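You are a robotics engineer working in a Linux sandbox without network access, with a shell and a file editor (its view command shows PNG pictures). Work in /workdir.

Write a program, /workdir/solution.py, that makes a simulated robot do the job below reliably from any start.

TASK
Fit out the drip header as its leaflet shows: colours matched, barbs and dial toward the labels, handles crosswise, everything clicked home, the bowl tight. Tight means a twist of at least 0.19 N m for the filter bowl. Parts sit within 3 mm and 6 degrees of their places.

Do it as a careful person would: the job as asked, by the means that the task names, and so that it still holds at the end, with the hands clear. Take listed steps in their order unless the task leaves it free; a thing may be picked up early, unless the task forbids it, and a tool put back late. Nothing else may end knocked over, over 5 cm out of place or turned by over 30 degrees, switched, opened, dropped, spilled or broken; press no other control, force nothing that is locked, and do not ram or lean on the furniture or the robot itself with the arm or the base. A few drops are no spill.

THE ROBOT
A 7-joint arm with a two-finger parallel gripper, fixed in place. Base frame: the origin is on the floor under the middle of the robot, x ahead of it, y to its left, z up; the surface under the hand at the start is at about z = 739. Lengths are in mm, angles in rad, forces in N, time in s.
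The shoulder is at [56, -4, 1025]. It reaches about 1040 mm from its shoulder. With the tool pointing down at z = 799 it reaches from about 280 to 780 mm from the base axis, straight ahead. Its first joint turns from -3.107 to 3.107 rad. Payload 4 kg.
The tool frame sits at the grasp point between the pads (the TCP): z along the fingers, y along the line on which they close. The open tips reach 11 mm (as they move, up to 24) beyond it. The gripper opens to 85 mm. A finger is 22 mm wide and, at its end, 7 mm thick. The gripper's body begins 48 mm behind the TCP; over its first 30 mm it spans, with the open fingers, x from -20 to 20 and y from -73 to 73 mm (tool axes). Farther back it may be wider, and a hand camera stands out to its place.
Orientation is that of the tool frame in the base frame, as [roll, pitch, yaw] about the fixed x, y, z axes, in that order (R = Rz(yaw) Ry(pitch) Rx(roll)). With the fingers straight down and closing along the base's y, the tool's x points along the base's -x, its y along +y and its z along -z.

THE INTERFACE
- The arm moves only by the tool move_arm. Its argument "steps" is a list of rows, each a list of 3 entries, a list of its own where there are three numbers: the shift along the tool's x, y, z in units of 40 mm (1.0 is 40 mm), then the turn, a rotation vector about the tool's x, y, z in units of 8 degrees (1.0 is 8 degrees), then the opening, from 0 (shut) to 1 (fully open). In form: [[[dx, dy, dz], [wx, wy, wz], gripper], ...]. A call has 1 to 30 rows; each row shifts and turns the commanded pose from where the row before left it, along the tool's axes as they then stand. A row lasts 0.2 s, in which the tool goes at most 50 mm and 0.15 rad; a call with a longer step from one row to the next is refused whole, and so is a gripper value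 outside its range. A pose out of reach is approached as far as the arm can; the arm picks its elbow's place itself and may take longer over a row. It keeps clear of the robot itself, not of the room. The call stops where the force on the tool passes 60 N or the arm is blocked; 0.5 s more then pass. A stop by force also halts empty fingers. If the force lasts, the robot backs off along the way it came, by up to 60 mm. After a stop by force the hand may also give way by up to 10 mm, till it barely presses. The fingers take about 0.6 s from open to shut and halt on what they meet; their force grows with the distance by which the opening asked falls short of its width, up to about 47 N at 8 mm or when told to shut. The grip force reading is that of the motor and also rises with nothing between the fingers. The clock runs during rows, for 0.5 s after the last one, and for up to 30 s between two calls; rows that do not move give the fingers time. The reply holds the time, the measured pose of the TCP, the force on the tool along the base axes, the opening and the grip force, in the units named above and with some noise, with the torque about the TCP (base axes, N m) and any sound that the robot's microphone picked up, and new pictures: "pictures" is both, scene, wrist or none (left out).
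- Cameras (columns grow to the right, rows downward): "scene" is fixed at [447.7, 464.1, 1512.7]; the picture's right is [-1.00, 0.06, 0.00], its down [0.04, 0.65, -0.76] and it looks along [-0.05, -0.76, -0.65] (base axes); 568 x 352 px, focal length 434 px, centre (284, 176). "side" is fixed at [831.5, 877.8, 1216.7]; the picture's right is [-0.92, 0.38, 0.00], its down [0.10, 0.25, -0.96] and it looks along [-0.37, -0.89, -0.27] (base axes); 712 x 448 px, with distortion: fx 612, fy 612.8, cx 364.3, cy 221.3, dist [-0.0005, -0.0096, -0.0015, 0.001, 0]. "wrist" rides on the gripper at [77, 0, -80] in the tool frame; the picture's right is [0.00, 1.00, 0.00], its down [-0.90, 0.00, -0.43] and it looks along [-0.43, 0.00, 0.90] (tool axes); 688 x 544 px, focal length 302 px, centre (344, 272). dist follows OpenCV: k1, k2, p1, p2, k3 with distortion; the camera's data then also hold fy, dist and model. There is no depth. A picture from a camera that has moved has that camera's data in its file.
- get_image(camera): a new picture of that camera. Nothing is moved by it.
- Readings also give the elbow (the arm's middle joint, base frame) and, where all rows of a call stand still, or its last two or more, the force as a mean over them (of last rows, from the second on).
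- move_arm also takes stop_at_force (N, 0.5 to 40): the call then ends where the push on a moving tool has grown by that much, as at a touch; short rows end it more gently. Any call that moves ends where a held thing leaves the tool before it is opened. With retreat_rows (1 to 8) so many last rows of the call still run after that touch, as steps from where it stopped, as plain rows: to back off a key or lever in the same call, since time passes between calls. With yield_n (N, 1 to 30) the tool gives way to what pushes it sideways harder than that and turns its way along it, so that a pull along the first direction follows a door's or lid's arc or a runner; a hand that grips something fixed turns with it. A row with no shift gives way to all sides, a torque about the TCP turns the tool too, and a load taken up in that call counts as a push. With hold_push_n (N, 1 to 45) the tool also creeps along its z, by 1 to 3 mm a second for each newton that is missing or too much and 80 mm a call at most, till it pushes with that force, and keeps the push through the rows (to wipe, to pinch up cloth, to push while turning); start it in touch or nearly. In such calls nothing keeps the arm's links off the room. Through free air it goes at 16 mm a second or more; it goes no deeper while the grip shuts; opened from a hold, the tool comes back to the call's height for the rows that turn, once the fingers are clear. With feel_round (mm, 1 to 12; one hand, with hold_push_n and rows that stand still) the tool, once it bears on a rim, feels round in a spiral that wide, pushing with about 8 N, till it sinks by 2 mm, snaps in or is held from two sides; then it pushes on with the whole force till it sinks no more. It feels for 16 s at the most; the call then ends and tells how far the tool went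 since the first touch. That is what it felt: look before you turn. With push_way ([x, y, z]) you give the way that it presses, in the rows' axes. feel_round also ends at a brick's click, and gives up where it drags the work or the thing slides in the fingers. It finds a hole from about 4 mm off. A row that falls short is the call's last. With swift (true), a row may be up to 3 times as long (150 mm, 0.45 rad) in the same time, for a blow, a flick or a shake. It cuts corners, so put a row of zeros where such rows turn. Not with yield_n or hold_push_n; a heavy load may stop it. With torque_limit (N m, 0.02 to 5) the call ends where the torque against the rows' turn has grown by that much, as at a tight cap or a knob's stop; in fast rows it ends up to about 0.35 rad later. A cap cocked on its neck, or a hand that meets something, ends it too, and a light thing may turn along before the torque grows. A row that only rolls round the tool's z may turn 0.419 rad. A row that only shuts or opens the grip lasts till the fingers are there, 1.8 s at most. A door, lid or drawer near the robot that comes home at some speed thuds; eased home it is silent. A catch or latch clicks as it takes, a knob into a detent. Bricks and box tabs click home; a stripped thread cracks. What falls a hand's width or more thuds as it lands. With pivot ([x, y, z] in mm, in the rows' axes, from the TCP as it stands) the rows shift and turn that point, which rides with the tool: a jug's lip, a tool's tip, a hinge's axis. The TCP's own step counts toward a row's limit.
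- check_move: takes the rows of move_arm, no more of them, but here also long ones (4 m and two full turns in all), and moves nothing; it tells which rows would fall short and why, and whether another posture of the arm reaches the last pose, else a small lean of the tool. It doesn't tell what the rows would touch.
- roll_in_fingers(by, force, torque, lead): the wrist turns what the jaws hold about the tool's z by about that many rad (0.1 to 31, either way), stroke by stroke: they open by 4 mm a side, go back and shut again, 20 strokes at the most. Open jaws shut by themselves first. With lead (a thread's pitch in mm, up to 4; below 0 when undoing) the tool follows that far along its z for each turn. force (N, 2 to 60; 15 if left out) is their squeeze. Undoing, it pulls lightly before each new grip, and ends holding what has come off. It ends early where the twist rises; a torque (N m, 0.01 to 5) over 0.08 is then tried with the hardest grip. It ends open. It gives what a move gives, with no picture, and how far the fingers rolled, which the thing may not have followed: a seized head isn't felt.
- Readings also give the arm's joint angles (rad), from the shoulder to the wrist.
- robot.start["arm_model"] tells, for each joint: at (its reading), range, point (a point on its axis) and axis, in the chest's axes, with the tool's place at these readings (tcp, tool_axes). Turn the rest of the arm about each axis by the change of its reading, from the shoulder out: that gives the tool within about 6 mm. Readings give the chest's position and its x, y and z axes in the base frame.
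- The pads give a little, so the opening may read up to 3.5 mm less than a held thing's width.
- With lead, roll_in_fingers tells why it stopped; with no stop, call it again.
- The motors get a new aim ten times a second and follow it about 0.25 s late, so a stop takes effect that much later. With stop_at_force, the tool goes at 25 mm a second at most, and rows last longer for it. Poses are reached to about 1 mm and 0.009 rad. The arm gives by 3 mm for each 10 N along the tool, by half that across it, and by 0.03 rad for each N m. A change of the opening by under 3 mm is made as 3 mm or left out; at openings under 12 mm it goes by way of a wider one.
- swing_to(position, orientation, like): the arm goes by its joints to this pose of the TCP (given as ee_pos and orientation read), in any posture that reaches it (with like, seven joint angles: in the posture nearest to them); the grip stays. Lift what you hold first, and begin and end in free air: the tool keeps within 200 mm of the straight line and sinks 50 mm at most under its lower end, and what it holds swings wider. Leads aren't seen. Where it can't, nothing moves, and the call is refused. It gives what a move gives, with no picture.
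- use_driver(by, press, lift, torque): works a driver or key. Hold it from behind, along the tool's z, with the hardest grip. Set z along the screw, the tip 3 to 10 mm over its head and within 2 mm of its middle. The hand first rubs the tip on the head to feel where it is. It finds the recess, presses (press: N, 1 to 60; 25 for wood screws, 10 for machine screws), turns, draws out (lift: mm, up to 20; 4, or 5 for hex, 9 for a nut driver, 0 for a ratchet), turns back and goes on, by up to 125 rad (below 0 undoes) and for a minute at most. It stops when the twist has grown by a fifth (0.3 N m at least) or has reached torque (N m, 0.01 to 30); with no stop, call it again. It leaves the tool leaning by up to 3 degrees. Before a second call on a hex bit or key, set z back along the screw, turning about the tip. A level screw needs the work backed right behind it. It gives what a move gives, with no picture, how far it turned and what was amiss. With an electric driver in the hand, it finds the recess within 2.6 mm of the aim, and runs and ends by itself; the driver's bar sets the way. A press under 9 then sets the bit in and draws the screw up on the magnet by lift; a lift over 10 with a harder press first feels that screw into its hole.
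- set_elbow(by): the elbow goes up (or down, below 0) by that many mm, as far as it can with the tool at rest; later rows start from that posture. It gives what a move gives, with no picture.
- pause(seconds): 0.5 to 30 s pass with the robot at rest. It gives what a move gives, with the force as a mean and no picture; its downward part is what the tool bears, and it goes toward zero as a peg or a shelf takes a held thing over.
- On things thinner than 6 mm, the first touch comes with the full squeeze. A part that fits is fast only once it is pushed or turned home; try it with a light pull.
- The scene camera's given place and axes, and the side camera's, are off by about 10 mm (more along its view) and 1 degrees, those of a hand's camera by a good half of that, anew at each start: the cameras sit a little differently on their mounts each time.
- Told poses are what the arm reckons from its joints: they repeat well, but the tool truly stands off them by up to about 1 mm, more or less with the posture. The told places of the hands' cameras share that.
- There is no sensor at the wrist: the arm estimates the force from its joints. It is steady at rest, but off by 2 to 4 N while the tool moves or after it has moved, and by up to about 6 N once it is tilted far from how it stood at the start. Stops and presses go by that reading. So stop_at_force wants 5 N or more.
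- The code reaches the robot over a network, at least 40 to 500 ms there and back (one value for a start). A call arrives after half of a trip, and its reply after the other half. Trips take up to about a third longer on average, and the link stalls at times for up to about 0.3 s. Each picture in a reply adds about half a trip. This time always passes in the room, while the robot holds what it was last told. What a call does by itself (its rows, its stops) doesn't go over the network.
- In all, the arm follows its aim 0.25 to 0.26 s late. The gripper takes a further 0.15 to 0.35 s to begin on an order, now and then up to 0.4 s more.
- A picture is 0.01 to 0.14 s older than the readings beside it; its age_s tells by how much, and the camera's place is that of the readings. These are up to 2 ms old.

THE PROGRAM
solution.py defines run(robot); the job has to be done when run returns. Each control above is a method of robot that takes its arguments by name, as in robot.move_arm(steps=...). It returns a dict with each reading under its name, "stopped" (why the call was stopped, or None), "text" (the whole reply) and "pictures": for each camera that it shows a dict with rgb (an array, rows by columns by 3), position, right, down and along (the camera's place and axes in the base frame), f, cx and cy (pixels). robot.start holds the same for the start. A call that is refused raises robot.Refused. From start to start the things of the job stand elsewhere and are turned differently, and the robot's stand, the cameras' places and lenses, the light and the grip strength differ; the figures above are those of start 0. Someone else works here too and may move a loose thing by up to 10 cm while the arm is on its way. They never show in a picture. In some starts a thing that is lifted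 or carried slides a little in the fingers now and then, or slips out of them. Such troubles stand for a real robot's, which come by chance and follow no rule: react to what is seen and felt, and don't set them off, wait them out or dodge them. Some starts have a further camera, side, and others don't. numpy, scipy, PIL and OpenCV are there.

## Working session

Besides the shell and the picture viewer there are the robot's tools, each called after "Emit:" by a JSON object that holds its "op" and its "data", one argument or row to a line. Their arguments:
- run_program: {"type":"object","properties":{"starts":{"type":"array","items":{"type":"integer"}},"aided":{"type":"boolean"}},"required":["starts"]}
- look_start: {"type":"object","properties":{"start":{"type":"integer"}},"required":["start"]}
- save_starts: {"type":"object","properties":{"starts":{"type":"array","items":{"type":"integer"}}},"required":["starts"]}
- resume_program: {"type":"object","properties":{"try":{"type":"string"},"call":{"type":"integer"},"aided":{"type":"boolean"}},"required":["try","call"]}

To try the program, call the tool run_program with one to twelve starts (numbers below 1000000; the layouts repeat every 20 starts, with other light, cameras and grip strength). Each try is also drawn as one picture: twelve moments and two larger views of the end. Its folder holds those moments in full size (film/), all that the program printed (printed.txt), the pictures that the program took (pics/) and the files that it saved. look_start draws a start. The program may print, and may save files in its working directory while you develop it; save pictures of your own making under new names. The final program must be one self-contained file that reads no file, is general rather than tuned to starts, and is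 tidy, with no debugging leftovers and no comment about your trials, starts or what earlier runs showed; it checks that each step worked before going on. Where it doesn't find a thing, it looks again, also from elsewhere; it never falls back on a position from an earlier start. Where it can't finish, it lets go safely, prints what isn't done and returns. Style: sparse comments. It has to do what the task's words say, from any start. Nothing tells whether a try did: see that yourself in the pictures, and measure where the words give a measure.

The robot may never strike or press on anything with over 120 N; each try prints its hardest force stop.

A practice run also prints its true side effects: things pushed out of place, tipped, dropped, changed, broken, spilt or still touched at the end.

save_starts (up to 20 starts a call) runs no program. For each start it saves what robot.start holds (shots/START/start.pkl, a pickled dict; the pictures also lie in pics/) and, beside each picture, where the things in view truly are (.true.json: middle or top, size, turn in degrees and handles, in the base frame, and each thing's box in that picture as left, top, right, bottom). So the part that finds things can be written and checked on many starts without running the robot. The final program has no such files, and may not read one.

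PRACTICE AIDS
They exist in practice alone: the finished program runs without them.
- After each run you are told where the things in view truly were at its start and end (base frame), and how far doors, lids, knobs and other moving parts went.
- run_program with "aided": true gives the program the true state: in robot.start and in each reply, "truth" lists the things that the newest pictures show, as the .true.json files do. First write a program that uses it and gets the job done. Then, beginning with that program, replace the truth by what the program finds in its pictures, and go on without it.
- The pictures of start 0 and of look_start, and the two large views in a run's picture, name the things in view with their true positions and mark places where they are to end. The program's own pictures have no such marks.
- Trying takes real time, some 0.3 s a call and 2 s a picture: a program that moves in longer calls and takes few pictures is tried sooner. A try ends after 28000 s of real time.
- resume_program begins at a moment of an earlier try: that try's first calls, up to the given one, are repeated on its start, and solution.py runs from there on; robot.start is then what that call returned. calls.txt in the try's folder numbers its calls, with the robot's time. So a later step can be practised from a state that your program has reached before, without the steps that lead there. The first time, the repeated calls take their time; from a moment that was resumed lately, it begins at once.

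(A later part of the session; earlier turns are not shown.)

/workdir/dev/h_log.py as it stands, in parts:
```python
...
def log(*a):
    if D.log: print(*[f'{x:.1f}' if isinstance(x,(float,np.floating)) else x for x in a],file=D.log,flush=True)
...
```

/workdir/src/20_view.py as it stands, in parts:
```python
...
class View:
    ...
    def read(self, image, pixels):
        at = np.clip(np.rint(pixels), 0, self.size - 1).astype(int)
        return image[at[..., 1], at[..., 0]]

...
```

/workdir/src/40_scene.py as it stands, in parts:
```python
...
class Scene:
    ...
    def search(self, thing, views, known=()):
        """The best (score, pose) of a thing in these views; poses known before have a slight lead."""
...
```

Emit:
{"op": "run_program", "data": {
  "starts": [0,5,6,10,13,14,22,32],
  "aided": true
}}

```text
start 0: the program ran to its end; ended at 835 s after 438 calls; force stops 0; side effects: none; picture: runs/011_start0/film.png
truly, at the start (base frame, mm): filter disc pack middle [336.0, -152.0, 771.0], turned -140.0 degrees; red flow cartridge middle [237.0, -597.0, 755.0], turned 155.0 degrees; green flow cartridge middle [241.0, -787.0, 755.0], turned 57.0 degrees; yellow flow cartridge middle [282.0, -332.0, 755.0], turned -163.0 degrees; blue flow cartridge middle [405.0, -573.0, 755.0], turned -20.0 degrees; filter spine middle [717.0, 3.0, 791.0], turned -135.0 degrees; filter bowl middle [632.0, -289.0, 766.0], turned 62.0 degrees; pressure gauge middle [369.0, -170.0, 773.0], turned -34.0 degrees; red line tap middle [294.0, -254.0, 753.0], turned 168.0 degrees; red tap handle middle [210.0, -639.0, 747.0], turned -101.0 degrees; green line tap middle [26.0, -664.0, 753.0], turned -163.0 degrees; green tap handle middle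 [494.0, -480.0, 747.0], turned 39.0 degrees; yellow line tap middle [280.0, -679.0, 753.0], turned -49.0 degrees; yellow tap handle middle [345.0, -543.0, 747.0], turned 140.0 degrees; blue line tap middle [129.0, -375.0, 753.0], turned 146.0 degrees; blue tap handle middle [378.0, -617.0, 747.0], turned -102.0 degrees
truly, at the end (base frame, mm): filter disc pack middle [576.0, -220.0, 841.0], turned 82.0 degrees; red flow cartridge middle [482.0, -315.0, 813.0], turned -144.0 degrees; green flow cartridge middle [437.0, -360.0, 813.0], turned -23.0 degrees; yellow flow cartridge middle [282.0, -332.0, 755.0], turned -163.0 degrees; blue flow cartridge middle [405.0, -573.0, 755.0], turned -20.0 degrees; filter spine middle [575.0, -221.0, 843.0], turned -167.0 degrees; filter bowl middle [575.0, -221.0, 851.0], turned -98.0 degrees; pressure gauge middle [527.0, -269.0, 832.0], turned -135.0 degrees; red line tap middle [474.0, -307.0, 828.0], turned -134.0 degrees; red tap handle middle [482.0, -314.0, 858.0], turned 46.0 degrees; green line tap middle [429.0, -353.0, 828.0], turned -132.0 degrees; green tap handle middle [436.0, -360.0, 858.0], turned -133.0 degrees; yellow line tap middle [280.0, -679.0, 753.0], turned -49.0 degrees; yellow tap handle middle [345.0, -543.0, 747.0], turned 140.0 degrees; blue line tap middle [129.0, -375.0, 753.0], turned 146.0 degrees; blue tap handle middle [378.0, -617.0, 747.0], turned -102.0 degrees
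Not fitted: yellow cartridge, blue cartridge, yellow tap, blue tap, yellow handle, blue handle

start 5: the program ran to its end; ended at 1074 s after 557 calls; force stops 0; side effects: none; picture: runs/011_start5/film.png
truly, at the start (base frame, mm): filter disc pack middle [775.0, -174.0, 771.0], turned 132.0 degrees; red flow cartridge middle [308.0, -485.0, 755.0], turned 103.0 degrees; green flow cartridge middle [153.0, -649.0, 755.0], turned -151.0 degrees; yellow flow cartridge middle [85.0, -509.0, 755.0], turned -113.0 degrees; blue flow cartridge middle [211.0, -242.0, 755.0], turned 64.0 degrees; filter spine middle [739.0, -102.0, 791.0], turned -133.0 degrees; filter bowl middle [632.0, -314.0, 766.0], turned 105.0 degrees; pressure gauge middle [503.0, -56.0, 750.0], turned -61.0 degrees; red line tap middle [423.0, -470.0, 757.0], turned -57.0 degrees; red tap handle middle [301.0, -630.0, 747.0], turned -1.0 degrees; green line tap middle [417.0, -651.0, 753.0], turned -107.0 degrees; green tap handle middle [213.0, -617.0, 747.0], turned -97.0 degrees; yellow line tap middle [256.0, -330.0, 753.0], turned 47.0 degrees; yellow tap handle middle [337.0, -799.0, 747.0], turned -29.0 degrees; blue line tap middle [361.0, -555.0, 753.0], turned -107.0 degrees; blue tap handle middle [161.0, -359.0, 747.0], turned -159.0 degrees
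truly, at the end (base frame, mm): filter disc pack middle [576.0, -221.0, 841.0], turned 166.0 degrees; red flow cartridge middle [308.0, -485.0, 755.0], turned 103.0 degrees; green flow cartridge middle [153.0, -649.0, 755.0], turned -151.0 degrees; yellow flow cartridge middle [392.0, -406.0, 815.0], turned -58.0 degrees; blue flow cartridge middle [346.0, -451.0, 813.0], turned 64.0 degrees; filter spine middle [630.0, -372.0, 747.0], turned 131.0 degrees; filter bowl middle [575.0, -221.0, 851.0], turned -171.0 degrees; pressure gauge middle [527.0, -269.0, 832.0], turned -135.0 degrees; red line tap middle [423.0, -470.0, 757.0], turned -57.0 degrees; red tap handle middle [301.0, -630.0, 747.0], turned -1.0 degrees; green line tap middle [417.0, -651.0, 753.0], turned -107.0 degrees; green tap handle middle [213.0, -617.0, 747.0], turned -97.0 degrees; yellow line tap middle [384.0, -398.0, 828.0], turned -136.0 degrees; yellow tap handle middle [391.0, -405.0, 858.0], turned 45.0 degrees; blue line tap middle [338.0, -443.0, 828.0], turned -133.0 degrees; blue tap handle middle [346.0, -450.0, 858.0], turned -134.0 degrees
spine: the spine is not in its seat
spine: the spine is not in its seat
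Not fitted: red cartridge, green cartridge, red tap, green tap, red handle, green handle, spine

start 6: the program ran to its end; ended at 1117 s after 620 calls; force stops 0; side effects: none; picture: runs/011_start6/film.png
truly, at the start (base frame, mm): filter disc pack middle [289.0, 307.0, 771.0], turned 59.0 degrees; red flow cartridge middle [680.0, -309.0, 755.0], turned 98.0 degrees; green flow cartridge middle [760.0, -327.0, 755.0], turned 15.0 degrees; yellow flow cartridge middle [477.0, -526.0, 755.0], turned 172.0 degrees; blue flow cartridge middle [589.0, -44.0, 755.0], turned -4.0 degrees; filter spine middle [482.0, 379.0, 791.0], turned -103.0 degrees; filter bowl middle [698.0, 256.0, 766.0], turned -112.0 degrees; pressure gauge middle [537.0, 476.0, 750.0], turned 69.0 degrees; red line tap middle [579.0, -167.0, 757.0], turned 0.0 degrees; red tap handle middle [653.0, -180.0, 747.0], turned -110.0 degrees; green line tap middle [572.0, -286.0, 753.0], turned 155.0 degrees; green tap handle middle [656.0, -19.0, 747.0], turned 159.0 degrees; yellow line tap middle [400.0, -52.0, 758.0], turned -140.0 degrees; yellow tap handle middle [597.0, -92.0, 747.0], turned 94.0 degrees; blue line tap middle [368.0, -458.0, 753.0], turned 46.0 degrees; blue tap handle middle [569.0, -422.0, 747.0], turned -142.0 degrees
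truly, at the end (base frame, mm): filter disc pack middle [514.0, 201.0, 841.0], turned 43.0 degrees; red flow cartridge middle [514.0, 68.0, 813.0], turned -120.0 degrees; green flow cartridge middle [514.0, 4.0, 814.0], turned 34.0 degrees; yellow flow cartridge middle [477.0, -526.0, 755.0], turned 172.0 degrees; blue flow cartridge middle [589.0, -44.0, 755.0], turned -4.0 degrees; filter spine middle [459.0, 101.0, 762.0], turned -1.0 degrees; filter bowl middle [513.0, 200.0, 851.0], turned 110.0 degrees; pressure gauge middle [513.0, 132.0, 832.0], turned -89.0 degrees; red line tap middle [502.0, 68.0, 828.0], turned -90.0 degrees; red tap handle middle [513.0, 68.0, 858.0], turned -90.0 degrees; green line tap middle [503.0, 4.0, 828.0], turned -92.0 degrees; green tap handle middle [513.0, 4.0, 858.0], turned -91.0 degrees; yellow line tap middle [400.0, -52.0, 758.0], turned -140.0 degrees; yellow tap handle middle [597.0, -92.0, 747.0], turned 94.0 degrees; blue line tap middle [368.0, -458.0, 753.0], turned 46.0 degrees; blue tap handle middle [569.0, -422.0, 747.0], turned -142.0 degrees
red cartridge: the red cartridge is not in its seat
spine: the spine is not in its seat
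Not fitted: yellow cartridge, blue cartridge, yellow tap, blue tap, yellow handle, blue handle, spine

start 10: the program ran to its end; ended at 1061 s after 545 calls; force stops 0; side effects: none; picture: runs/011_start10/film.png
truly, at the start (base frame, mm): filter disc pack middle [417.0, 520.0, 771.0], turned -148.0 degrees; red flow cartridge middle [554.0, 106.0, 755.0], turned 148.0 degrees; green flow cartridge middle [595.0, 355.0, 755.0], turned -179.0 degrees; yellow flow cartridge middle [574.0, 194.0, 755.0], turned -86.0 degrees; blue flow cartridge middle [451.0, 177.0, 755.0], turned 7.0 degrees; filter spine middle [422.0, 710.0, 791.0], turned -118.0 degrees; filter bowl middle [614.0, 506.0, 766.0], turned 47.0 degrees; pressure gauge middle [398.0, 405.0, 750.0], turned 127.0 degrees; red line tap middle [370.0, 73.0, 753.0], turned 65.0 degrees; red tap handle middle [633.0, 164.0, 747.0], turned 97.0 degrees; green line tap middle [565.0, -122.0, 753.0], turned 163.0 degrees; green tap handle middle [615.0, -23.0, 747.0], turned 49.0 degrees; yellow line tap middle [796.0, 13.0, 753.0], turned 23.0 degrees; yellow tap handle middle [520.0, -6.0, 747.0], turned -53.0 degrees; blue line tap middle [324.0, 274.0, 753.0], turned -135.0 degrees; blue tap handle middle [439.0, -83.0, 747.0], turned -17.0 degrees
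truly, at the end (base frame, mm): filter disc pack middle [514.0, 550.0, 841.0], turned -148.0 degrees; red flow cartridge middle [554.0, 106.0, 755.0], turned 148.0 degrees; green flow cartridge middle [514.0, 355.0, 813.0], turned -160.0 degrees; yellow flow cartridge middle [514.0, 291.0, 814.0], turned -55.0 degrees; blue flow cartridge middle [451.0, 177.0, 755.0], turned 7.0 degrees; filter spine middle [513.0, 550.0, 843.0], turned -131.0 degrees; filter bowl middle [513.0, 550.0, 851.0], turned -170.0 degrees; pressure gauge middle [513.0, 482.0, 833.0], turned -161.0 degrees; red line tap middle [370.0, 73.0, 753.0], turned 65.0 degrees; red tap handle middle [633.0, 164.0, 747.0], turned 97.0 degrees; green line tap middle [503.0, 354.0, 828.0], turned -91.0 degrees; green tap handle middle [513.0, 354.0, 858.0], turned 89.0 degrees; yellow line tap middle [503.0, 290.0, 828.0], turned -88.0 degrees; yellow tap handle middle [513.0, 290.0, 858.0], turned 92.0 degrees; blue line tap middle [324.0, 274.0, 753.0], turned -135.0 degrees; blue tap handle middle [439.0, -83.0, 747.0], turned -17.0 degrees
yellow tap: the arm stopped: stopped in row 3: the held thing left the tool; the commanded pose is now the measured one
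yellow tap: the yellow tap has slid too far in the fingers
gauge: the arm stopped: stopped in row 3: the held thing left the tool; the commanded pose is now the measured one
gauge: the arm stopped: stopped in row 3: the held thing left the tool; the commanded pose is now the measured one
gauge: the gauge is nowhere to be seen
Not fitted: red cartridge, blue cartridge, red tap, blue tap, red handle, blue handle, gauge

start 13: the program ran to its end; ended at 1149 s after 575 calls; force stops 0; side effects: none; picture: runs/011_start13/film.png
truly, at the start (base frame, mm): filter disc pack middle [554.0, 534.0, 771.0], turned -42.0 degrees; red flow cartridge middle [310.0, -98.0, 755.0], turned -140.0 degrees; green flow cartridge middle [627.0, -221.0, 755.0], turned 1.0 degrees; yellow flow cartridge middle [701.0, -307.0, 755.0], turned 146.0 degrees; blue flow cartridge middle [564.0, -188.0, 755.0], turned -159.0 degrees; filter spine middle [436.0, 501.0, 791.0], turned -120.0 degrees; filter bowl middle [658.0, 243.0, 766.0], turned 52.0 degrees; pressure gauge middle [349.0, 190.0, 750.0], turned 142.0 degrees; red line tap middle [795.0, -156.0, 753.0], turned 143.0 degrees; red tap handle middle [755.0, -276.0, 747.0], turned 84.0 degrees; green line tap middle [604.0, -307.0, 753.0], turned 179.0 degrees; green tap handle middle [330.0, -300.0, 747.0], turned -84.0 degrees; yellow line tap middle [444.0, 37.0, 753.0], turned -158.0 degrees; yellow tap handle middle [355.0, -51.0, 747.0], turned 5.0 degrees; blue line tap middle [634.0, 68.0, 756.0], turned -42.0 degrees; blue tap handle middle [638.0, 151.0, 747.0], turned 94.0 degrees
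truly, at the end (base frame, mm): filter disc pack middle [564.0, 303.0, 841.0], turned -29.0 degrees; red flow cartridge middle [310.0, -98.0, 755.0], turned -140.0 degrees; green flow cartridge middle [564.0, 104.0, 814.0], turned 32.0 degrees; yellow flow cartridge middle [564.0, 40.0, 814.0], turned -57.0 degrees; blue flow cartridge middle [564.0, -188.0, 755.0], turned -159.0 degrees; filter spine middle [436.0, 501.0, 791.0], turned -120.0 degrees; filter bowl middle [563.0, 300.0, 851.0], turned -100.0 degrees; pressure gauge middle [563.0, 232.0, 832.0], turned -90.0 degrees; red line tap middle [795.0, -156.0, 753.0], turned 143.0 degrees; red tap handle middle [755.0, -276.0, 747.0], turned 84.0 degrees; green line tap middle [553.0, 104.0, 828.0], turned -92.0 degrees; green tap handle middle [563.0, 104.0, 858.0], turned 90.0 degrees; yellow line tap middle [553.0, 40.0, 828.0], turned -89.0 degrees; yellow tap handle middle [563.0, 40.0, 858.0], turned 91.0 degrees; blue line tap middle [634.0, 68.0, 756.0], turned -42.0 degrees; blue tap handle middle [638.0, 151.0, 747.0], turned 94.0 degrees
yellow cartridge: the yellow cartridge is not in its seat
yellow cartridge: the arm stopped: stopped in row 3: the held thing left the tool; the commanded pose is now the measured one
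spine: the spine is not between the fingers
spine: the spine is not between the fingers
spine: the spine is not between the fingers
spine: the spine is not between the fingers
Not fitted: red cartridge, yellow cartridge, blue cartridge, red tap, blue tap, red handle, blue handle, spine

start 14: the program ran to its end; ended at 907 s after 440 calls; force stops 0; side effects: none; picture: runs/011_start14/film.png
truly, at the start (base frame, mm): filter disc pack middle [690.0, -76.0, 771.0], turned -108.0 degrees; red flow cartridge middle [304.0, -479.0, 755.0], turned -149.0 degrees; green flow cartridge middle [134.0, -493.0, 755.0], turned 176.0 degrees; yellow flow cartridge middle [103.0, -660.0, 755.0], turned -144.0 degrees; blue flow cartridge middle [271.0, -367.0, 755.0], turned -74.0 degrees; filter spine middle [648.0, 51.0, 791.0], turned -153.0 degrees; filter bowl middle [646.0, -265.0, 766.0], turned 34.0 degrees; pressure gauge middle [514.0, -122.0, 750.0], turned -114.0 degrees; red line tap middle [444.0, -440.0, 756.0], turned 18.0 degrees; red tap handle middle [30.0, -613.0, 747.0], turned 15.0 degrees; green line tap middle [146.0, -398.0, 753.0], turned 103.0 degrees; green tap handle middle [442.0, -790.0, 747.0], turned 145.0 degrees; yellow line tap middle [561.0, -363.0, 753.0], turned -33.0 degrees; yellow tap handle middle [317.0, -325.0, 747.0], turned 176.0 degrees; blue line tap middle [266.0, -606.0, 753.0], turned 107.0 degrees; blue tap handle middle [208.0, -683.0, 747.0], turned 117.0 degrees
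truly, at the end (base frame, mm): filter disc pack middle [576.0, -221.0, 841.0], turned -96.0 degrees; red flow cartridge middle [304.0, -479.0, 755.0], turned -149.0 degrees; green flow cartridge middle [134.0, -493.0, 755.0], turned 176.0 degrees; yellow flow cartridge middle [391.0, -404.0, 813.0], turned -101.0 degrees; blue flow cartridge middle [346.0, -451.0, 813.0], turned -72.0 degrees; filter spine middle [575.0, -221.0, 843.0], turned 179.0 degrees; filter bowl middle [575.0, -221.0, 851.0], turned -156.0 degrees; pressure gauge middle [527.0, -269.0, 832.0], turned -135.0 degrees; red line tap middle [444.0, -440.0, 756.0], turned 18.0 degrees; red tap handle middle [30.0, -613.0, 747.0], turned 15.0 degrees; green line tap middle [146.0, -398.0, 753.0], turned 103.0 degrees; green tap handle middle [442.0, -790.0, 747.0], turned 145.0 degrees; yellow line tap middle [384.0, -397.0, 828.0], turned -137.0 degrees; yellow tap handle middle [391.0, -405.0, 858.0], turned 43.0 degrees; blue line tap middle [339.0, -443.0, 828.0], turned -136.0 degrees; blue tap handle middle [346.0, -450.0, 858.0], turned 44.0 degrees
Not fitted: red cartridge, green cartridge, red tap, green tap, red handle, green handle

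start 22: the program ran to its end; ended at 1067 s after 524 calls; force stops 0; side effects: none; picture: runs/011_start22/film.png
truly, at the start (base frame, mm): filter disc pack middle [543.0, -429.0, 771.0], turned 165.0 degrees; red flow cartridge middle [271.0, -573.0, 755.0], turned -103.0 degrees; green flow cartridge middle [-22.0, -499.0, 755.0], turned 104.0 degrees; yellow flow cartridge middle [129.0, -454.0, 755.0], turned 161.0 degrees; blue flow cartridge middle [251.0, -418.0, 755.0], turned -68.0 degrees; filter spine middle [613.0, -12.0, 791.0], turned -106.0 degrees; filter bowl middle [656.0, -205.0, 766.0], turned 160.0 degrees; pressure gauge middle [806.0, -280.0, 750.0], turned -51.0 degrees; red line tap middle [208.0, -783.0, 753.0], turned 43.0 degrees; red tap handle middle [51.0, -439.0, 747.0], turned 119.0 degrees; green line tap middle [26.0, -708.0, 753.0], turned -19.0 degrees; green tap handle middle [140.0, -398.0, 747.0], turned -49.0 degrees; yellow line tap middle [382.0, -756.0, 753.0], turned -127.0 degrees; yellow tap handle middle [201.0, -389.0, 747.0], turned -147.0 degrees; blue line tap middle [203.0, -669.0, 753.0], turned -79.0 degrees; blue tap handle middle [280.0, -252.0, 747.0], turned -128.0 degrees
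truly, at the end (base frame, mm): filter disc pack middle [539.0, -257.0, 841.0], turned -157.0 degrees; red flow cartridge middle [271.0, -573.0, 755.0], turned -103.0 degrees; green flow cartridge middle [331.0, -331.0, 746.0], turned -23.0 degrees; yellow flow cartridge middle [356.0, -441.0, 813.0], turned 176.0 degrees; blue flow cartridge middle [251.0, -418.0, 755.0], turned -68.0 degrees; filter spine middle [653.0, -302.0, 747.0], turned 174.0 degrees; filter bowl middle [540.0, -256.0, 851.0], turned 95.0 degrees; pressure gauge middle [492.0, -305.0, 832.0], turned -135.0 degrees; red line tap middle [208.0, -783.0, 753.0], turned 43.0 degrees; red tap handle middle [51.0, -439.0, 747.0], turned 119.0 degrees; green line tap middle [394.0, -388.0, 828.0], turned -134.0 degrees; green tap handle middle [660.0, -355.0, 747.0], turned -146.0 degrees; yellow line tap middle [349.0, -433.0, 828.0], turned -137.0 degrees; yellow tap handle middle [356.0, -440.0, 858.0], turned -138.0 degrees; blue line tap middle [203.0, -669.0, 753.0], turned -79.0 degrees; blue tap handle middle [280.0, -252.0, 747.0], turned -128.0 degrees
green cartridge: the arm stopped on its way: the held thing left the tool; the commanded pose is now the measured one
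green cartridge: there is no way to take hold of the green cartridge
green cartridge: there is no way to take hold of the green cartridge
green cartridge: there is no way to take hold of the green cartridge
green cartridge: there is no way to take hold of the green cartridge
green cartridge: there is no way to take hold of the green cartridge
yellow tap: the arm stopped on its way: the held thing left the tool; the commanded pose is now the measured one
green handle: the green handle is not in its seat
green handle: there is no way to take hold of the green handle
green handle: there is no way to take hold of the green handle
green handle: there is no way to take hold of the green handle
green handle: there is no way to take hold of the green handle
green handle: there is no way to take hold of the green handle
spine: the spine is not in its seat
spine: there is no way to take hold of the spine
Not fitted: red cartridge, green cartridge, blue cartridge, red tap, blue tap, red handle, green handle, blue handle, spine

start 32: the program ran to its end; ended at 977 s after 528 calls; force stops 0; side effects: none; picture: runs/011_start32/film.png
truly, at the start (base frame, mm): filter disc pack middle [365.0, -1.0, 771.0], turned 154.0 degrees; red flow cartridge middle [406.0, -373.0, 755.0], turned -133.0 degrees; green flow cartridge middle [427.0, -137.0, 755.0], turned 174.0 degrees; yellow flow cartridge middle [431.0, -100.0, 755.0], turned -3.0 degrees; blue flow cartridge middle [603.0, -429.0, 755.0], turned -159.0 degrees; filter spine middle [373.0, 327.0, 791.0], turned -61.0 degrees; filter bowl middle [617.0, 432.0, 766.0], turned 58.0 degrees; pressure gauge middle [638.0, 238.0, 758.0], turned -144.0 degrees; red line tap middle [740.0, -351.0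, 753.0], turned 55.0 degrees; red tap handle middle [586.0, -240.0, 747.0], turned 37.0 degrees; green line tap middle [650.0, -505.0, 753.0], turned 63.0 degrees; green tap handle middle [424.0, -313.0, 747.0], turned 81.0 degrees; yellow line tap middle [504.0, -538.0, 753.0], turned 99.0 degrees; yellow tap handle middle [650.0, 74.0, 747.0], turned 87.0 degrees; blue line tap middle [674.0, -232.0, 753.0], turned 24.0 degrees; blue tap handle middle [659.0, -367.0, 747.0], turned -85.0 degrees
truly, at the end (base frame, mm): filter disc pack middle [563.0, 150.0, 841.0], turned -159.0 degrees; red flow cartridge middle [406.0, -373.0, 755.0], turned -133.0 degrees; green flow cartridge middle [427.0, -137.0, 755.0], turned 174.0 degrees; yellow flow cartridge middle [564.0, -110.0, 813.0], turned 37.0 degrees; blue flow cartridge middle [564.0, -174.0, 814.0], turned -99.0 degrees; filter spine middle [563.0, 150.0, 843.0], turned -73.0 degrees; filter bowl middle [563.0, 150.0, 851.0], turned -25.0 degrees; pressure gauge middle [563.0, 82.0, 832.0], turned -88.0 degrees; red line tap middle [741.0, -351.0, 753.0], turned 51.0 degrees; red tap handle middle [586.0, -240.0, 747.0], turned 37.0 degrees; green line tap middle [650.0, -505.0, 753.0], turned 63.0 degrees; green tap handle middle [424.0, -313.0, 747.0], turned 81.0 degrees; yellow line tap middle [552.0, -110.0, 828.0], turned -90.0 degrees; yellow tap handle middle [563.0, -110.0, 858.0], turned -89.0 degrees; blue line tap middle [553.0, -174.0, 828.0], turned -88.0 degrees; blue tap handle middle [563.0, -174.0, 858.0], turned -88.0 degrees
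blue cartridge: the arm stopped on its way: stopped in row 4: the held thing left the tool; the commanded pose is now the measured one
Not fitted: red cartridge, green cartridge, red tap, green tap, red handle, green handle
```

```bash
cd /workdir
cut -c1-235 runs/011_start0/log.txt | head -150
```

```text
surveyed t47 missing []
## red cartridge c21 t47 pic9 cpu36
  plan red cartridge F1.6 0/0 w14 tcp[ 0.   0.  46.4] open32 up1.00 cpu0.7
  hover pic10 moved [-0.1 -0.2 -0. ] apart 0.2 score 0.86 [err [-0.7 -0.8  0.1] true [504.7  27.2  16. ] yaw -70 tilt 0] 
  down pic11 moved [-0.1 -0.1  0. ] apart 0.2 score 0.77 [err [-0.8 -0.8  0.1] true [504.7  27.2  16. ] yaw -70 tilt 0] 
  picked gap 14.0 ref 0.27 off [ 0.2  0.  -0.5] [-0.   0.8 -0.1]
  hold pic13 score 0.46 n1 diff [ 0.  -0.   0.4] [0.1 0.6 0.1] apart 0.5  [err [ 1.1 -1.3  0.4] true [130.7   0.8 125. ] yaw -9 tilt 1]
    c40 t101 ('stop_at_force', 16) foot [131.6   0.5  71.8] F [-1.  0.  2.] gap 14.0 stopped in row 10: the force on the tool changed by as much as was asked; the commanded pose now lies on the row's line, as far along as the tool got
  NOT in foot 71.8
    c41 t105 ('hold_push_n', 19) ('feel_round', 3) foot [132.3   0.   58.1] F [ 0. -2.  3.] gap 14.0 the tool went since the first touch: [0.3, -0.2, -12.4] | stopped in row 2: it sank and bears again, or is held from two sides; the co
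  in foot 58.1
    c42 t107 ('hold_push_n', 28) foot [132.3   0.1  58.1] F [-7.  4. 29.] gap 14.0 
  measure pic15 0.88 [131.8   0.   56.7] rv[   0.     0.  -164.8] [err [-0.3 -0.8 -1.3] true [132.1   0.8  74. ] yaw -9 tilt 2]
  -> red cartridge home True fitted True
## green cartridge c47 t111 pic15 cpu38
  plan green cartridge s4.2 30/30 w14 tcp[-1.8  6.6 29.6] open32 up1.00 cpu1.2
  hover pic16 moved [-0.5 -1.1 -0. ] apart 1.2 score 0.90 [err [-0.3 -1.2 -0. ] true [636.1 164.5  16. ] yaw -168 tilt 0] 
  down pic17 moved [-0.2 -0.3 -0. ] apart 0.4 score 0.87 [err [-0.5 -1.5 -0. ] true [636.1 164.5  16. ] yaw -168 tilt 0] 
  picked gap 14.0 ref 0.75 off [-1.  -0.1 -0.5] [-0.  -5.9 -0.2]
  hold pic19 score 0.86 n1 diff [-0.2  0.1  2.5] [-0.   5.4  0.3] apart 3.5 SLID 3.3 [err [-1.2  0.2 -1.5] true [ 551.5 -180.6   66. ] yaw 70 tilt 0]
  set down -1.6
## green cartridge c70 t147 pic19 cpu40
  plan green cartridge F1.6 0/0 w14 tcp[ 0.   0.  46.4] open32 up1.00 cpu0.8
  hover pic20 moved [-0.7  0.4 -0. ] apart 0.8 score 0.80 [err [-0.1 -1.1  0. ] true [ 549.4 -178.5   16. ] yaw 71 tilt 0] 
  down pic21 moved [-0.4 -0.2  0. ] apart 0.5 score 0.72 [err [-0.5 -1.3  0. ] true [ 549.4 -178.5   16. ] yaw 71 tilt 0] 
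  picked gap 14.0 ref 0.63 off [-0.1 -0.1  0. ] [-0.   1.3 -0.1]
  hold pic23 score 0.60 n1 diff [ 0.3  0.1 -0.3] [0. 0. 0.] apart 0.5  [err [ 0.9 -0.7 -0.3] true [195.    1.5 125. ] yaw 112 tilt 0]
  in foot 63.5
    c92 t180 ('hold_push_n', 28) foot [196.3  -0.4  57.7] F [-6.  3. 28.] gap 14.0 
    c93 t182 ('hold_push_n', 28) foot [196.2  -0.4  57.7] F [-6.  3. 28.] gap 14.0 
  measure pic25 0.96 [196.   -0.4  57.5] rv[-0.  -0.  60.6] [err [ 0.3 -1.2 -0.5] true [195.7   0.8  74. ] yaw 112 tilt 1]
  -> green cartridge home True fitted True
## red tap c98 t186 pic25 cpu41
  plan red tap s6.8 24/68 w34 tcp[19.3  4.8 25.2] open52 up-0.02 cpu0.2
  hover pic26 moved [ 1.3  0.1 -1.2] apart 3.2 score 0.83 [err [ 0.8 -0.5 -1. ] true [ 222.  -175.2   14. ] yaw -57 tilt 90] 
  down pic27 moved [1.2 0.5 0.2] apart 1.4 score 0.82 [err [ 2.  0. -1.] true [ 222.  -175.2   14. ] yaw -57 tilt 90] 
  picked gap 32.9 ref 0.75 off [ 0.2 -0.4 -1. ] [-0.1 -0.  -0.6]
    REFUSED swing_to it found no way there; nothing moved
  hold pic29 score 0.80 n1 diff [-0.3  0.2  0.3] [ 0.1 -0.6 -0.1] apart 0.8  [err [ 0.   0.3 -2.3] true [ 212.1 -188.    82. ] yaw -44 tilt 1]
  set down -1.7
## red tap c123 t220 pic29 cpu43
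  plan red tap F0.9 0/0 w34 tcp[ 0.   0.  32.5] open52 up1.00 cpu0.4
  hover pic30 moved [ 0.3  0.2 -0. ] apart 0.5 score 0.79 [err [-0.7 -0.9  0.5] true [ 213.5 -186.5   30. ] yaw -44 tilt 0] 
  down pic31 moved [-0.3 -0.5 -0.1] apart 0.7 score 0.79 [err [-1.1 -1.4  0.4] true [ 213.5 -186.5   30. ] yaw -44 tilt 0] 
  picked gap 33.9 ref 0.81 off [-1.2 -0.2  0.5] [-0.1  0.1  0.3]
  hold pic33 score 0.79 n1 diff [ 0.2  0.1 -0.1] [-0.2 -0.3 -1.8] apart 0.8  [err [ 0.7 -0.7 -1.1] true [131.4  -9.8 147. ] yaw 1 tilt 0]
    c146 t252 ('stop_at_force', 8) foot [131.9   1.2  71.5] F [ 1. -1.  2.] gap 33.9 stopped in row 11: the force on the tool changed by as much as was asked; the commanded pose now lies on the row's line, as far along as the tool got
  NOT in foot 71.5
    c147 t259 ('hold_push_n', 11) ('feel_round', 3) foot [132.4  -0.9  58.8] F [ 0. -2.  4.] gap 33.9 the tool went since the first touch: [-1.9, 1.7, -12.7] | stopped in row 2: it sank and bears again, or is held from two sides; the c
  in foot 58.8
    c148 t260 ('hold_push_n', 20) foot [132.7  -0.6  57.2] F [-5.  1. 20.] gap 33.9 heard: snap
  measure pic35 0.87 [132.7  -0.8  57.2] rv[-0.  -0.   0.9] [err [ 0.8 -0.9 -1.3] true [132.1 -10.5  89. ] yaw 1 tilt 0]
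  -> red tap home True fitted True
## green tap c153 t265 pic35 cpu44
  plan green tap s4.5 48/45 w34 tcp[12.   3.2 29.4] open52 up-0.06 cpu0.3
  hover pic36 moved [-1.  -1.1 -0.6] apart 3.5 score 0.81 [err [-0.4 -0.8 -2.5] true [701.3 -74.4  14. ] yaw -28 tilt 90] 
  down pic37 moved [-0.3 -0.5  0.2] apart 0.9 score 0.78 [err [-0.8 -1.2 -2.5] true [701.3 -74.4  14. ] yaw -28 tilt 90] 
  picked gap 32.9 ref 0.89 off [ 0.8 -0.2 -0.9] [-0.3  0.7  0.3]
  hold pic39 score 0.77 n1 diff [-0.2  0.   0.2] [-0.7  0.1 -0.6] apart 0.3  [err [-0.9  1.8  1.2] true [ 540.2 -184.9   79. ] yaw -73 tilt 1]
    c174 t301 ('stop_at_force', 7) foot [ 550.2 -180.7    0.9] F [ 0. -2.  2.] gap 32.9 stopped in row 9: the force on the tool changed by as much as was asked; the commanded pose now lies on the row's line, as far along as the tool go
  set down 0.9
## green tap c177 t304 pic39 cpu46
  plan green tap F0.9 0/0 w34 tcp[ 0.   0.  32.5] open52 up1.00 cpu0.6
  hover pic40 moved [ 0.8 -2.5 -0. ] apart 2.7 score 0.79 [err [-1.1 -0.7  0.5] true [ 541.6 -184.9   30. ] yaw -74 tilt 0] 
  down pic41 moved [-0.  -0.1 -0.1] apart 0.2 score 0.77 [err [-1.1 -0.8  0.4] true [ 541.6 -184.9   30. ] yaw -74 tilt 0] 
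  picked gap 33.2 ref 0.72 off [-2.9 -0.1  1. ] [ 0.4  1.1 -3.6]
  hold pic43 score 0.73 n1 diff [ 0.4  0.  -0.4] [-0.1 -0.9  0.3] apart 1.2  [err [-1.1 -0.2 -0.3] true [197.1 -10.5 147. ] yaw 4 tilt 1]
    c198 t333 ('stop_at_force', 8) foot [196.5  -0.2  71.5] F [ 0. -2.  3.] gap 33.2 stopped in row 11: the force on the tool changed by as much as was asked; the commanded pose now lies on the row's line, as far along as the tool got
  NOT in foot 71.5
    c199 t343 ('hold_push_n', 11) ('feel_round', 3) foot [195.9   0.3  59.3] F [ 1. -1.  2.] gap 33.2 the tool went since the first touch: [-0.2, 1.3, 0.4] | stopped in row 2: it sank and bears again, or is held from two sides; the com
  in foot 59.3
    c200 t345 ('hold_push_n', 20) foot [196.    1.1  58.8] F [-2.  1. 20.] gap 33.2 
    c201 t347 ('hold_push_n', 30) foot [196.1   1.3  58.2] F [-4.  3. 29.] gap 33.2 
    c202 t348 ('hold_push_n', 40) foot [195.1   1.5  50.5] F [-3.  3. 31.] gap 33.2 heard: snap
  update pic44 yellow cartridge apart 50 up 1.0>0.0 [err [38.2  6.4 -9.3] true [ 285.6 -128.5   16. ] yaw -28 tilt 0]
  update pic45 yellow cartridge apart 36 up 0.0>-0.2 [err [ 7.2 -9.1 -9. ] true [ 285.6 -128.5   16. ] yaw -28 tilt 0]
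  measure pic45 0.79 [196.4  -0.2  57.8] rv[-0.1  0.1  2. ] [err [ 0.4 -1.1 -0.7] true [196.4  -9.8  89. ] yaw 3 tilt 0]
  -> green tap home True fitted True
## red handle c207 t354 pic45 cpu48
  plan red handle F1.7 0/0 w16 tcp[ 0.   0.  28.9] open34 up1.00 cpu0.2
  hover pic46 moved [ 0.1  0.1 -0. ] apart 0.1 score 0.86 [err [-0.3 -0.3  0.4] true [553.5  37.9   8. ] yaw 34 tilt 0] 
  down pic47 moved [-0.1 -0.1 -0. ] apart 0.2 score 0.77 [err [-0.4 -0.4  0.4] true [553.5  37.9   8. ] yaw 34 tilt 0] 
  picked gap 15.7 ref 0.37 off [-0.8 -0.1  1. ] [ 0.2 -1.3  0.3]
  hold pic49 score 0.82 n1 diff [-0.1 -0.4  0.1] [ 0.2 -0.4 -0.2] apart 0.5  [err [ 1.3 -0.4  0.1] true [130.7   0.8 170. ] yaw -180 tilt 0]
  in foot 111.2
    c229 t386 ('hold_push_n', 20) foot [132.8   0.1 110. ] F [-4.  2. 20.] gap 15.7 heard: snap
  measure pic51 0.87 [133.1   0.1 109.6] rv[-0.  -0.   0.7] [err [ 1.7  0.  -0.8] true [131.4   0.1 119. ] yaw -179 tilt 0]
  -> red handle home True fitted True
## green handle c234 t391 pic51 cpu49
  plan green handle F1.6 0/0 w16 tcp[ 0.   0.  28.9] open34 up1.00 cpu0.2
  hover pic52 moved [-0.5  0.8 -0. ] apart 1.0 score 0.87 [err [ 0.1 -0.3  0.4] true [240.2 126.    8. ] yaw 174 tilt 0] 
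  down pic53 moved [ 0.5 -0.1 -0. ] apart 0.5 score 0.80 [err [ 0.6 -0.4  0.3] true [240.2 126.    8. ] yaw 174 tilt 0] 
  picked gap 15.7 ref 0.83 off [-1.4 -0.3  1.3] [ 0.3 -1.6  0.3]
  update pic55 yellow cartridge apart 29 up -0.2>1.0 [err [-0.9 -1.1 -0. ] true [ 285.6 -128.5   16. ] yaw -28 tilt 0]
  hold pic55 score 0.85 n1 diff [ 1.   0.1 -0.8] [-0.1 -0.7 -0.5] apart 1.4  [err [-0.6  0.2 -0.2] true [196.4   0.1 170. ] yaw 2 tilt 0]
  in foot 111.3
    c252 t420 ('hold_push_n', 20) foot [195.8   0.5 111. ] F [-3.  3. 20.] gap 15.7 
    c253 t422 ('hold_push_n', 30) foot [196.    0.4 109.9] F [-6.  6. 31.] gap 15.7 heard: snap
  measure pic57 0.89 [195.4   0.2 110. ] rv[0.  0.  1.1] [err [-1.1  0.1 -0.5] true [196.4   0.1 119. ] yaw 2 tilt 0]
  -> green handle home True fitted True
## gauge c258 t427 pic57 cpu51
  plan gauge s8.8 46/52 w22 tcp[16.   0.  32.6] open40 up-0.97 cpu0.3
  hover pic58 moved [-0.2  1.  -0.4] apart 2.5 score 0.80 [err [ 0.2  1.2 -0. ] true [ 109.6 -181.7   34. ] yaw 101 tilt 165] 
  down pic59 moved [ 0.1  0.5 -0.1] apart 0.7 score 0.79 [err [ 0.3  1.5 -0.2] true [ 109.6 -181.7   34. ] yaw 101 tilt 165] 
  picked gap 22.0 ref 0.75 off [-2.  -0.   2.3] [-0.1 -1.5  0.2]
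  hold pic61 score 0.57 n16 diff [ 1.3  0.  -1.5] [ 0.2  1.1 -0.2] apart 2.5 SLID 2.5 [err [-1.2 -2.8  0.3] true [ -58.  -186.8   67. ] yaw -136 tilt 66]
    c278 t466 ('stop_at_force', 7) foot [ -81.7 -210.3    6.6] F [ 2. -2.  4.] gap 22.0 stopped in row 9: the force on the tool changed by as much as was asked; the commanded pose now lies on the row's line, as far along as the tool go
  set down 1.9
## gauge c281 t471 pic61 cpu53
  plan gauge F2.6 53/15 w22 tcp[ 4.8  0.  51.7] open40 up0.37 cpu0.3
  hover pic62 moved [ 3.3  6.4 -1.3] apart 7.9 score 0.84 [err [ 0.7  1.4 -1.9] true [ -55.9 -183.2   19. ] yaw -135 tilt 75] 
  not picked
## gauge c286 t481 pic62 cpu54
  plan gauge F3.4 48/23 w22 tcp[ 5.1  0.  58.2] open40 up0.33 cpu0.3
  hover pic63 moved [-0.5 -0.3 -0.6] apart 2.2 score 0.85 [err [-0.   1.1 -1.9] true [ -55.9 -183.2   19. ] yaw -135 tilt 75] 
  down pic64 moved [ 0.7  0.2 -0.2] apart 0.8 score 0.85 [err [ 0.7  1.2 -2. ] true [ -55.9 -183.2   19. ] yaw -135 tilt 75] 
  picked gap 22.0 ref 0.81 off [-0.6 -0.   0.8] [-0.2  0.5 -0.6]
  hold pic66 score 0.73 n1 diff [ 0.2 -0.  -0.1] [0.1 0.3 0. ] apart 0.5  [err [-1.2 -0.1  0.1] true [ 69.1   0.  143. ] yaw 0 tilt 1]
    c305 t513 ('stop_at_force', 8) foot [68.5  0.4 72. ] F [-0.  0.  2.] gap 22.0 stopped in row 7: the force on the tool changed by as much as was asked; the commanded pose now lies on the row's line, as far along as the tool got
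  NOT in foot 72.0
    c306 t518 ('hold_push_n', 8) ('feel_round', 3) foot [66.2  0.6 59.5] F [0. 1. 1.] gap 22.0 the tool went since the first touch: [1.2, 0.7, -12.5] | stopped in row 2: it sank and bears again, or is held from two sides; the commanded
  in foot 59.5
    c307 t520 ('hold_push_n', 20) foot [65.9  0.8 59.1] F [-5.  3. 20.] gap 22.0 
    c308 t522 ('hold_push_n', 30) foot [66.   0.9 59. ] F [-7.  4. 30.] gap 22.0 
    c309 t523 ('hold_push_n', 40) foot [66.1  0.2 58.3] F [-12.   6.  39.] gap 22.0 heard: snap
  measure pic68 0.84 [67.1  0.7 57.7] rv[-0.   0.   0.6] [err [-0.6  0.6 -0.3] true [67.7  0.  93. ] yaw 0 tilt 0]
  -> gauge home True fitted True
## spine c314 t528 pic68 cpu56
  plan spine F0.5 0/0 w15 tcp[ 0.   0.  53.6] open33 up1.00 cpu0.5
  hover pic69 moved [ 0.8 -0.8  0. ] apart 1.2 score 0.75 [err [ 0.7 -0.3  0.2] true [-258.9  -58.2   52. ] yaw 0 tilt 0] 
  down pic70 moved [ 0.1 -0.2 -0. ] apart 0.3 score 0.19 [err [ 0.9 -0.5  0.2] true [-258.9  -58.2   52. ] yaw 0 tilt 0] 
  picked gap 14.7 ref -0.24 off [-0.9 -0.2 -1.7] [0.  0.5 0.2]
  hold pic72 score -0.36 n1 diff [ 0.6 -0.1  1. ] [-0.  -1.3  0.1] apart 2.0 SLID 2.0 [err [-0.4 -0.  -0.5] true [  0.5  -0.7 153. ] yaw -32 tilt 0]
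  in foot 58.5
    c335 t557 ('hold_push_n', 20) foot [ 0.4 -0.1 58.2] F [-5.  2. 21.] gap 14.7 
    c336 t558 ('hold_push_n', 30) foot [ 0.5  0.3 57.2] F [-8.  4. 31.] gap 14.7 heard: snap
  measure pic74 0.14 [ 0.1 -0.  65.6] rv[ -0.   -0.1 102.7] [err [ 0.2 -0.   7.6] true [ -0.2  -0.  104. ] yaw -32 tilt 0]
  measure pic75 0.99 [ 1.   0.6 57.2] rv[  0.    0.1 104.5] [err [ 1.2  0.6 -0.8] true [ -0.2  -0.  104. ] yaw -32 tilt 0]
  -> spine home True fitted True
## disc pack c346 t572 pic75 cpu58
  plan disc pack F0.6 0/0 w36 tcp[ 0.   0.  42.7] open54 up1.00 cpu0.6
  hover pic76 moved [ 45.  -82.   -0.4] apart 93.6 score 0.94 [err [ 0.7 -1.4  0. ] true [ 164.1 -296.9   32. ] yaw -8 tilt 0] REPLAN
  not picked
## disc pack c350 t580 pic76 cpu59
  plan disc pack F1.9 15/15 w36 tcp[ 2.8 -1.6 43.9] open54 up1.00 cpu0.5
  hover pic77 moved [-0.2  2.7  0. ] apart 2.7 score 0.94 [err [0.4 1.3 0. ] true [ 164.1 -296.9   32. ] yaw -8 tilt 0] 
  down pic78 moved [0.1 0.2 0. ] apart 0.3 score 0.94 [err [0.5 1.5 0. ] true [ 164.1 -296.9   32. ] yaw -8 tilt 0] 
  picked gap 33.2 ref 0.92 off [ 1.  -0.1  0. ] [-0.1 -0.2 -0.2]
  hold pic80 score 0.89 n1 diff [-0.2  0.1  0. ] [ 0.1 -0.6 -0. ] apart 0.5  [err [ 1.7 -0.7 -0.7] true [ -2.3   0.7 207. ] yaw -143 tilt 0]
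  in foot 69.8
```

```bash
cd /workdir; cat > dev/blk.py <<'E'
# blk.py RUN_DIR pattern [maxblocks] : blocks of log.txt whose text matches
import sys,re
L=open(f'/workdir/runs/{sys.argv[1]}/log.txt').read().split('## ')
n=0
for b in L:
    if re.search(sys.argv[2],b):
        n+=1
        if n>int(sys.argv[3] if len(sys.argv)>3 else 99): break
        b=re.sub(r'stopped in row \d+: ','',b); b=re.sub(r'the force on the tool changed by.*','TOUCH',b); b=re.sub(r'; the co.*','',b); b=b.replace('the tool went since the first touch:','went').replace('it sank and bears again, or is held from two sides','SANK')
        b=re.sub(r"\('(\w)\w*', ([\d.]+)\)",r'\1\2',b); b=re.sub(r'  +',' ',b).replace('[ ','[')
        print('## '+b.rstrip())
E
tail -22 runs/011_start0/log.txt | cut -c1-260; for s in 5 6; do echo "=== $s"; python3 dev/blk.py 011_start$s '^spine' 2; done
```

```text
  hold pic86 score 0.95 n1 diff [ 0.4 -0.  -0. ] [-0.  -1.6  0.1] apart 1.8 SLID 1.8 [err [0.5 0.7 2. ] true [   8.5 -181.   101. ] yaw 20 tilt 2]
    c394 t665 ('stop_at_force', 7) foot [   9.2 -180.7    1.4] F [2. 1. 4.] gap 50.0 stopped in row 9: the force on the tool changed by as much as was asked; the commanded pose now lies on the row's line, as far along as the tool got
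  set down 1.4
## bowl c397 t669 pic86 cpu62
  plan bowl F0.6 0/0 w50 tcp[ 0.   0.  71.4] open68 up1.00 cpu0.7
  hover pic87 moved [ 0.7 -1.6  0. ] apart 1.8 score 0.79 [err [ 1.5 -1.3  0.5] true [   9.2 -180.3   53. ] yaw 20 tilt 0] 
  down pic88 moved [-0.3  0.4 -0. ] apart 0.6 score 0.71 [err [ 1.2 -0.9  0.5] true [   9.2 -180.3   53. ] yaw 20 tilt 0] 
  picked gap 49.3 ref 0.66 off [-0.5  0.  -0.3] [0.1 0.  0.2]
  hold pic90 score 0.80 n1 diff [ 0.2 -0.  -0.3] [-0.1 -0.1  0.5] apart 0.4  [err [ 0.3 -0.3 -0.2] true [ -0.2  -0.  229. ] yaw 36 tilt 0]
    c417 t700 ('stop_at_force', 8) foot [ 0.8  0.  66.8] F [ 1. -0.  2.] gap 49.3 stopped in row 26: the force on the tool changed by as much as was asked; the commanded pose now lies on the row's line, as far along as the tool got
  NOT in foot 66.9
    c420 t721 ('hold_push_n', 11) ('feel_round', 3) foot [ 0.7  0.5 66.6] F [6. 1. 9.] gap 48.6 the tool went since the first touch: [-0.8, 0.1, -0.3]
    c421 t722 ('stop_at_force', 9) foot [ 0.6  0.5 66.7] F [ 2. -2.  2.] gap 48.6 stopped in row 6: the force on the tool changed by as much as was asked; the commanded pose now lies on the row's line, as far along as the tool got
  in foot 66.8
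  measure pic92 0.86 [ 0.6 -0.6 67.3] rv[ -0.1   0.1 -61.7] [err [ 0.9 -0.5 -0.2] true [ -0.2  -0.  121. ] yaw 31 tilt 0]
  -> bowl home False fitted False
## bowl c427 t728 pic92 cpu64
    c431 t800 ('torque', 0.45) tcp [  0.3   0.2 153.8] F [ 0. -1.  2.] gap 71.8 fingers rolled: 15.708 | strokes: 6
    c432 t828 ('torque', 0.45) tcp [  0.6   0.2 152.6] F [-0. -2.  2.] gap 72.4 fingers rolled: 2.496 | strokes: 3 | stopped: the twist at the wrist rose to the torque asked for
  measure pic93 0.79 [ 0.5  0.1 61.7] rv[ -0.1   0.1 -60. ] [err [0.7 0.2 3.2] true [ -0.2  -0.  112. ] yaw 37 tilt 0]
  -> bowl home True fitted True
END t835 cpu64 calls438 pics93 ['yellow cartridge', 'blue cartridge', 'yellow tap', 'blue tap', 'yellow handle', 'blue handle']
=== 5
## spine c315 t556 pic71 cpu53
 plan spine F0.4 0/0 w15 tcp[0. 0. 53.6] open33 up1.00 cpu0.4
 hover pic72 moved [-0.3 -0.3 0.1] apart 0.4 score 0.72 [err [-1.4 -0.4 0.2] true [-199.8 32. 52.1] yaw 2 tilt 0] 
 down pic73 moved [-0.4 -0.2 -0. ] apart 0.4 score 0.16 [err [-1.7 -0.6 0.2] true [-199.8 32. 52.1] yaw 2 tilt 0] 
 picked gap 14.8 ref -0.01 off [0.4 -0. -5.8] [-0.3 -1.3 0.3]
 hold pic75 score -0.36 n16 diff [0.9 -0.2 4. ] [0.1 -1. -0.2] apart 4.4 SLID 22.1 [err [0.2 -2.1 -10.8] true [0.3 0.1 155.1] yaw -16 tilt 0]
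 in foot 59.9
 c335 t588 h20 foot [0.1 0.9 59.9] F [-2. 1. 20.] gap 14.8 
 c336 t590 h30 foot [-0.4 3.3 59.2] F [-1. -1. 29.] gap 14.8 
 c337 t592 h40 foot [-2.4 8.7 56.2] F [4. -2. 38.] gap 14.8 
 measure pic77 0.18 [-1.9 6.4 62.2] rv[-0. -0. 122.1] [err [44.5 -71.4 100.1] true [-46.4 77.9 8.1] yaw 61 tilt 90]
 update pic78 bowl apart 54 up -0.1>-0.0 [err [-10. -21.4 -0.2] true [-15.3 128.8 27.1] yaw 153 tilt 92]
 measure pic78 -0.08 [-2.7 8.2 56.2] rv[-0. -0. 119.9] [err [43.6 -69.7 94.1] true [-46.4 77.9 8.1] yaw 61 tilt 90]
 measure pic79 -0.30 [-1.2 10.3 56.2] rv[0. 0. 120.] [err [45.2 -67.6 94.1] true [-46.4 77.9 8.1] yaw 61 tilt 90]
 TROUBLE <run_path>.Trouble: the spine is not in its seat @ ['new', 'advance', 'new', 'inspect']
## spine c350 t615 pic79 cpu57
 update pic80 spine found [err [-16.1 -4.3 38. ] true [-46.4 77.9 8.1] yaw 61 tilt 90]
 plan spine F0.8 0/0 w15 tcp[0. 0. 86.4] open33 up1.00 cpu0.8
 hover pic81 moved [15.2 4.1 -38.5] apart 100.8 score 0.74 [err [-0.9 -0.2 -0.6] true [-46.4 77.9 8.1] yaw 61 tilt 90] REPLAN
 not picked
=== 6
## spine c444 t750 pic94 cpu61
 plan spine F0.4 0/0 w15 tcp[0. 0. 53.6] open33 up1.00 cpu0.4
 hover pic95 moved [0.4 -0.3 -0. ] apart 0.5 score 0.85 [err [0.3 1. 0.4] true [-178.9 -31.2 51.8] yaw -13 tilt 0] 
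 down pic96 moved [-0.2 -0.5 -0. ] apart 0.6 score 0.16 [err [0.1 0.5 0.4] true [-178.9 -31.2 51.8] yaw -13 tilt 0] 
 picked gap 14.8 ref 0.23 off [-0.3 -0.1 -3.2] [0. 0.2 0.1]
 hold pic98 score -0.09 n16 diff [0.2 -0.1 2.4] [0.1 -1. 0. ] apart 2.6 SLID 14.5 [err [-0.2 0.8 -11.9] true [0.1 0.7 154.8] yaw -29 tilt 0]
 in foot 58.7
 c464 t780 h20 foot [-0.1 0.4 58.5] F [-6. -4. 19.] gap 14.8 
 c465 t782 h30 foot [-0.2 0.6 58.5] F [-9. -6. 30.] gap 14.8 
 c466 t784 h40 foot [-0.8 2.4 58.1] F [-9. -6. 39.] gap 14.8 
 measure pic100 -0.37 [-0.1 2.6 59.5] rv[0. 0. 76.9] [err [-99.2 57. 82.7] true [99.1 -54.4 22.8] yaw 89 tilt 90]
 measure pic101 0.09 [-0.8 2.4 64.1] rv[0. 0. 75.] [err [-99.9 56.9 87.3] true [99.1 -54.4 22.8] yaw 89 tilt 90]
 measure pic102 -0.30 [-0.8 2.4 64.1] rv[-0. -0. 75.] [err [-99.9 56.8 87.3] true [99.1 -54.4 22.8] yaw 89 tilt 90]
 TROUBLE <run_path>.Trouble: the spine is not in its seat @ ['new', 'advance', 'new', 'inspect']
## spine c477 t805 pic102 cpu63
 update pic103 spine found [err [-132.5 226.3 -15.5] true [99.1 -54.4 22.8] yaw 89 tilt 90]
 plan spine s9.5 15/15 w15 tcp[0. 21.9 -1.9] open33 up0.00 cpu0.2
 hover pic104 moved [5.2 -16.2 38.5] apart 104.4 score 0.53 [err [-127.2 210. 23. ] true [99.1 -54.4 22.8] yaw 89 tilt 90] REPLAN
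 not picked
```

```bash
cd /workdir; ls runs/011_start5/pics | head -4; cat dev/mont.py; cat dev/masks.py; head -3 runs/011_start5/calls.txt | cut -c1-200
```

```text
000_scene.json
000_scene.png
000_side.json
000_side.png
import sys,cv2,numpy as np
# mont.py out cols scale crop(x0,y0,x1,y1|-) gamma files...
out,cols,sc,crop,g=sys.argv[1],int(sys.argv[2]),float(sys.argv[3]),sys.argv[4],float(sys.argv[5])
ims=[]
for f in sys.argv[6:]:
    cr=crop
    if ':' in f: f,cr=f.split(':')
    im=cv2.imread(f)
    if cr!='-':
        x0,y0,x1,y1=map(int,cr.split(',')); im=im[y0:y1,x0:x1]
    im=(255*(im/255.)**g).astype(np.uint8)
    im=cv2.resize(im,None,fx=sc,fy=sc,interpolation=cv2.INTER_CUBIC if sc>1 else cv2.INTER_AREA)
    cv2.putText(im,f.split('/')[-1][:14],(4,14),0,0.5,(0,255,255),1)
    ims.append(im)
H=max(i.shape[0] for i in ims);W=max(i.shape[1] for i in ims)
ims=[cv2.copyMakeBorder(i,0,H-i.shape[0],0,W-i.shape[1],0) for i in ims]
while len(ims)%cols: ims.append(ims[0]*0)
cv2.imwrite(out,np.vstack([np.hstack(ims[i:i+cols]) for i in range(0,len(ims),cols)]))
pal={'wood':(40,90,140),'black':(60,60,60),'grey':(200,130,130),'white':(255,255,255),'red':(0,0,255),'green':(0,200,0),'yellow':(0,255,255),'blue':(255,0,0),'orange':(0,128,255)}
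def maskpic(v):
    im=np.zeros((544,688,3),np.uint8)
    for c,col in pal.items(): im[v.mask(c)]=col
    return im
def gam(v,g=0.6): return (255*(v.raw[...,::-1]/255.)**g).astype(np.uint8)
def grid(out,cols,f='/tmp/m.png'):
    out=list(out)
    while len(out)%cols: out.append(out[0]*0)
    cv2.imwrite(f,np.vstack([np.hstack(out[i:i+cols]) for i in range(0,len(out),cols)]))
1 10.9 s swing_to
2 11.1 s get_image
3 14.8 s move_arm
```

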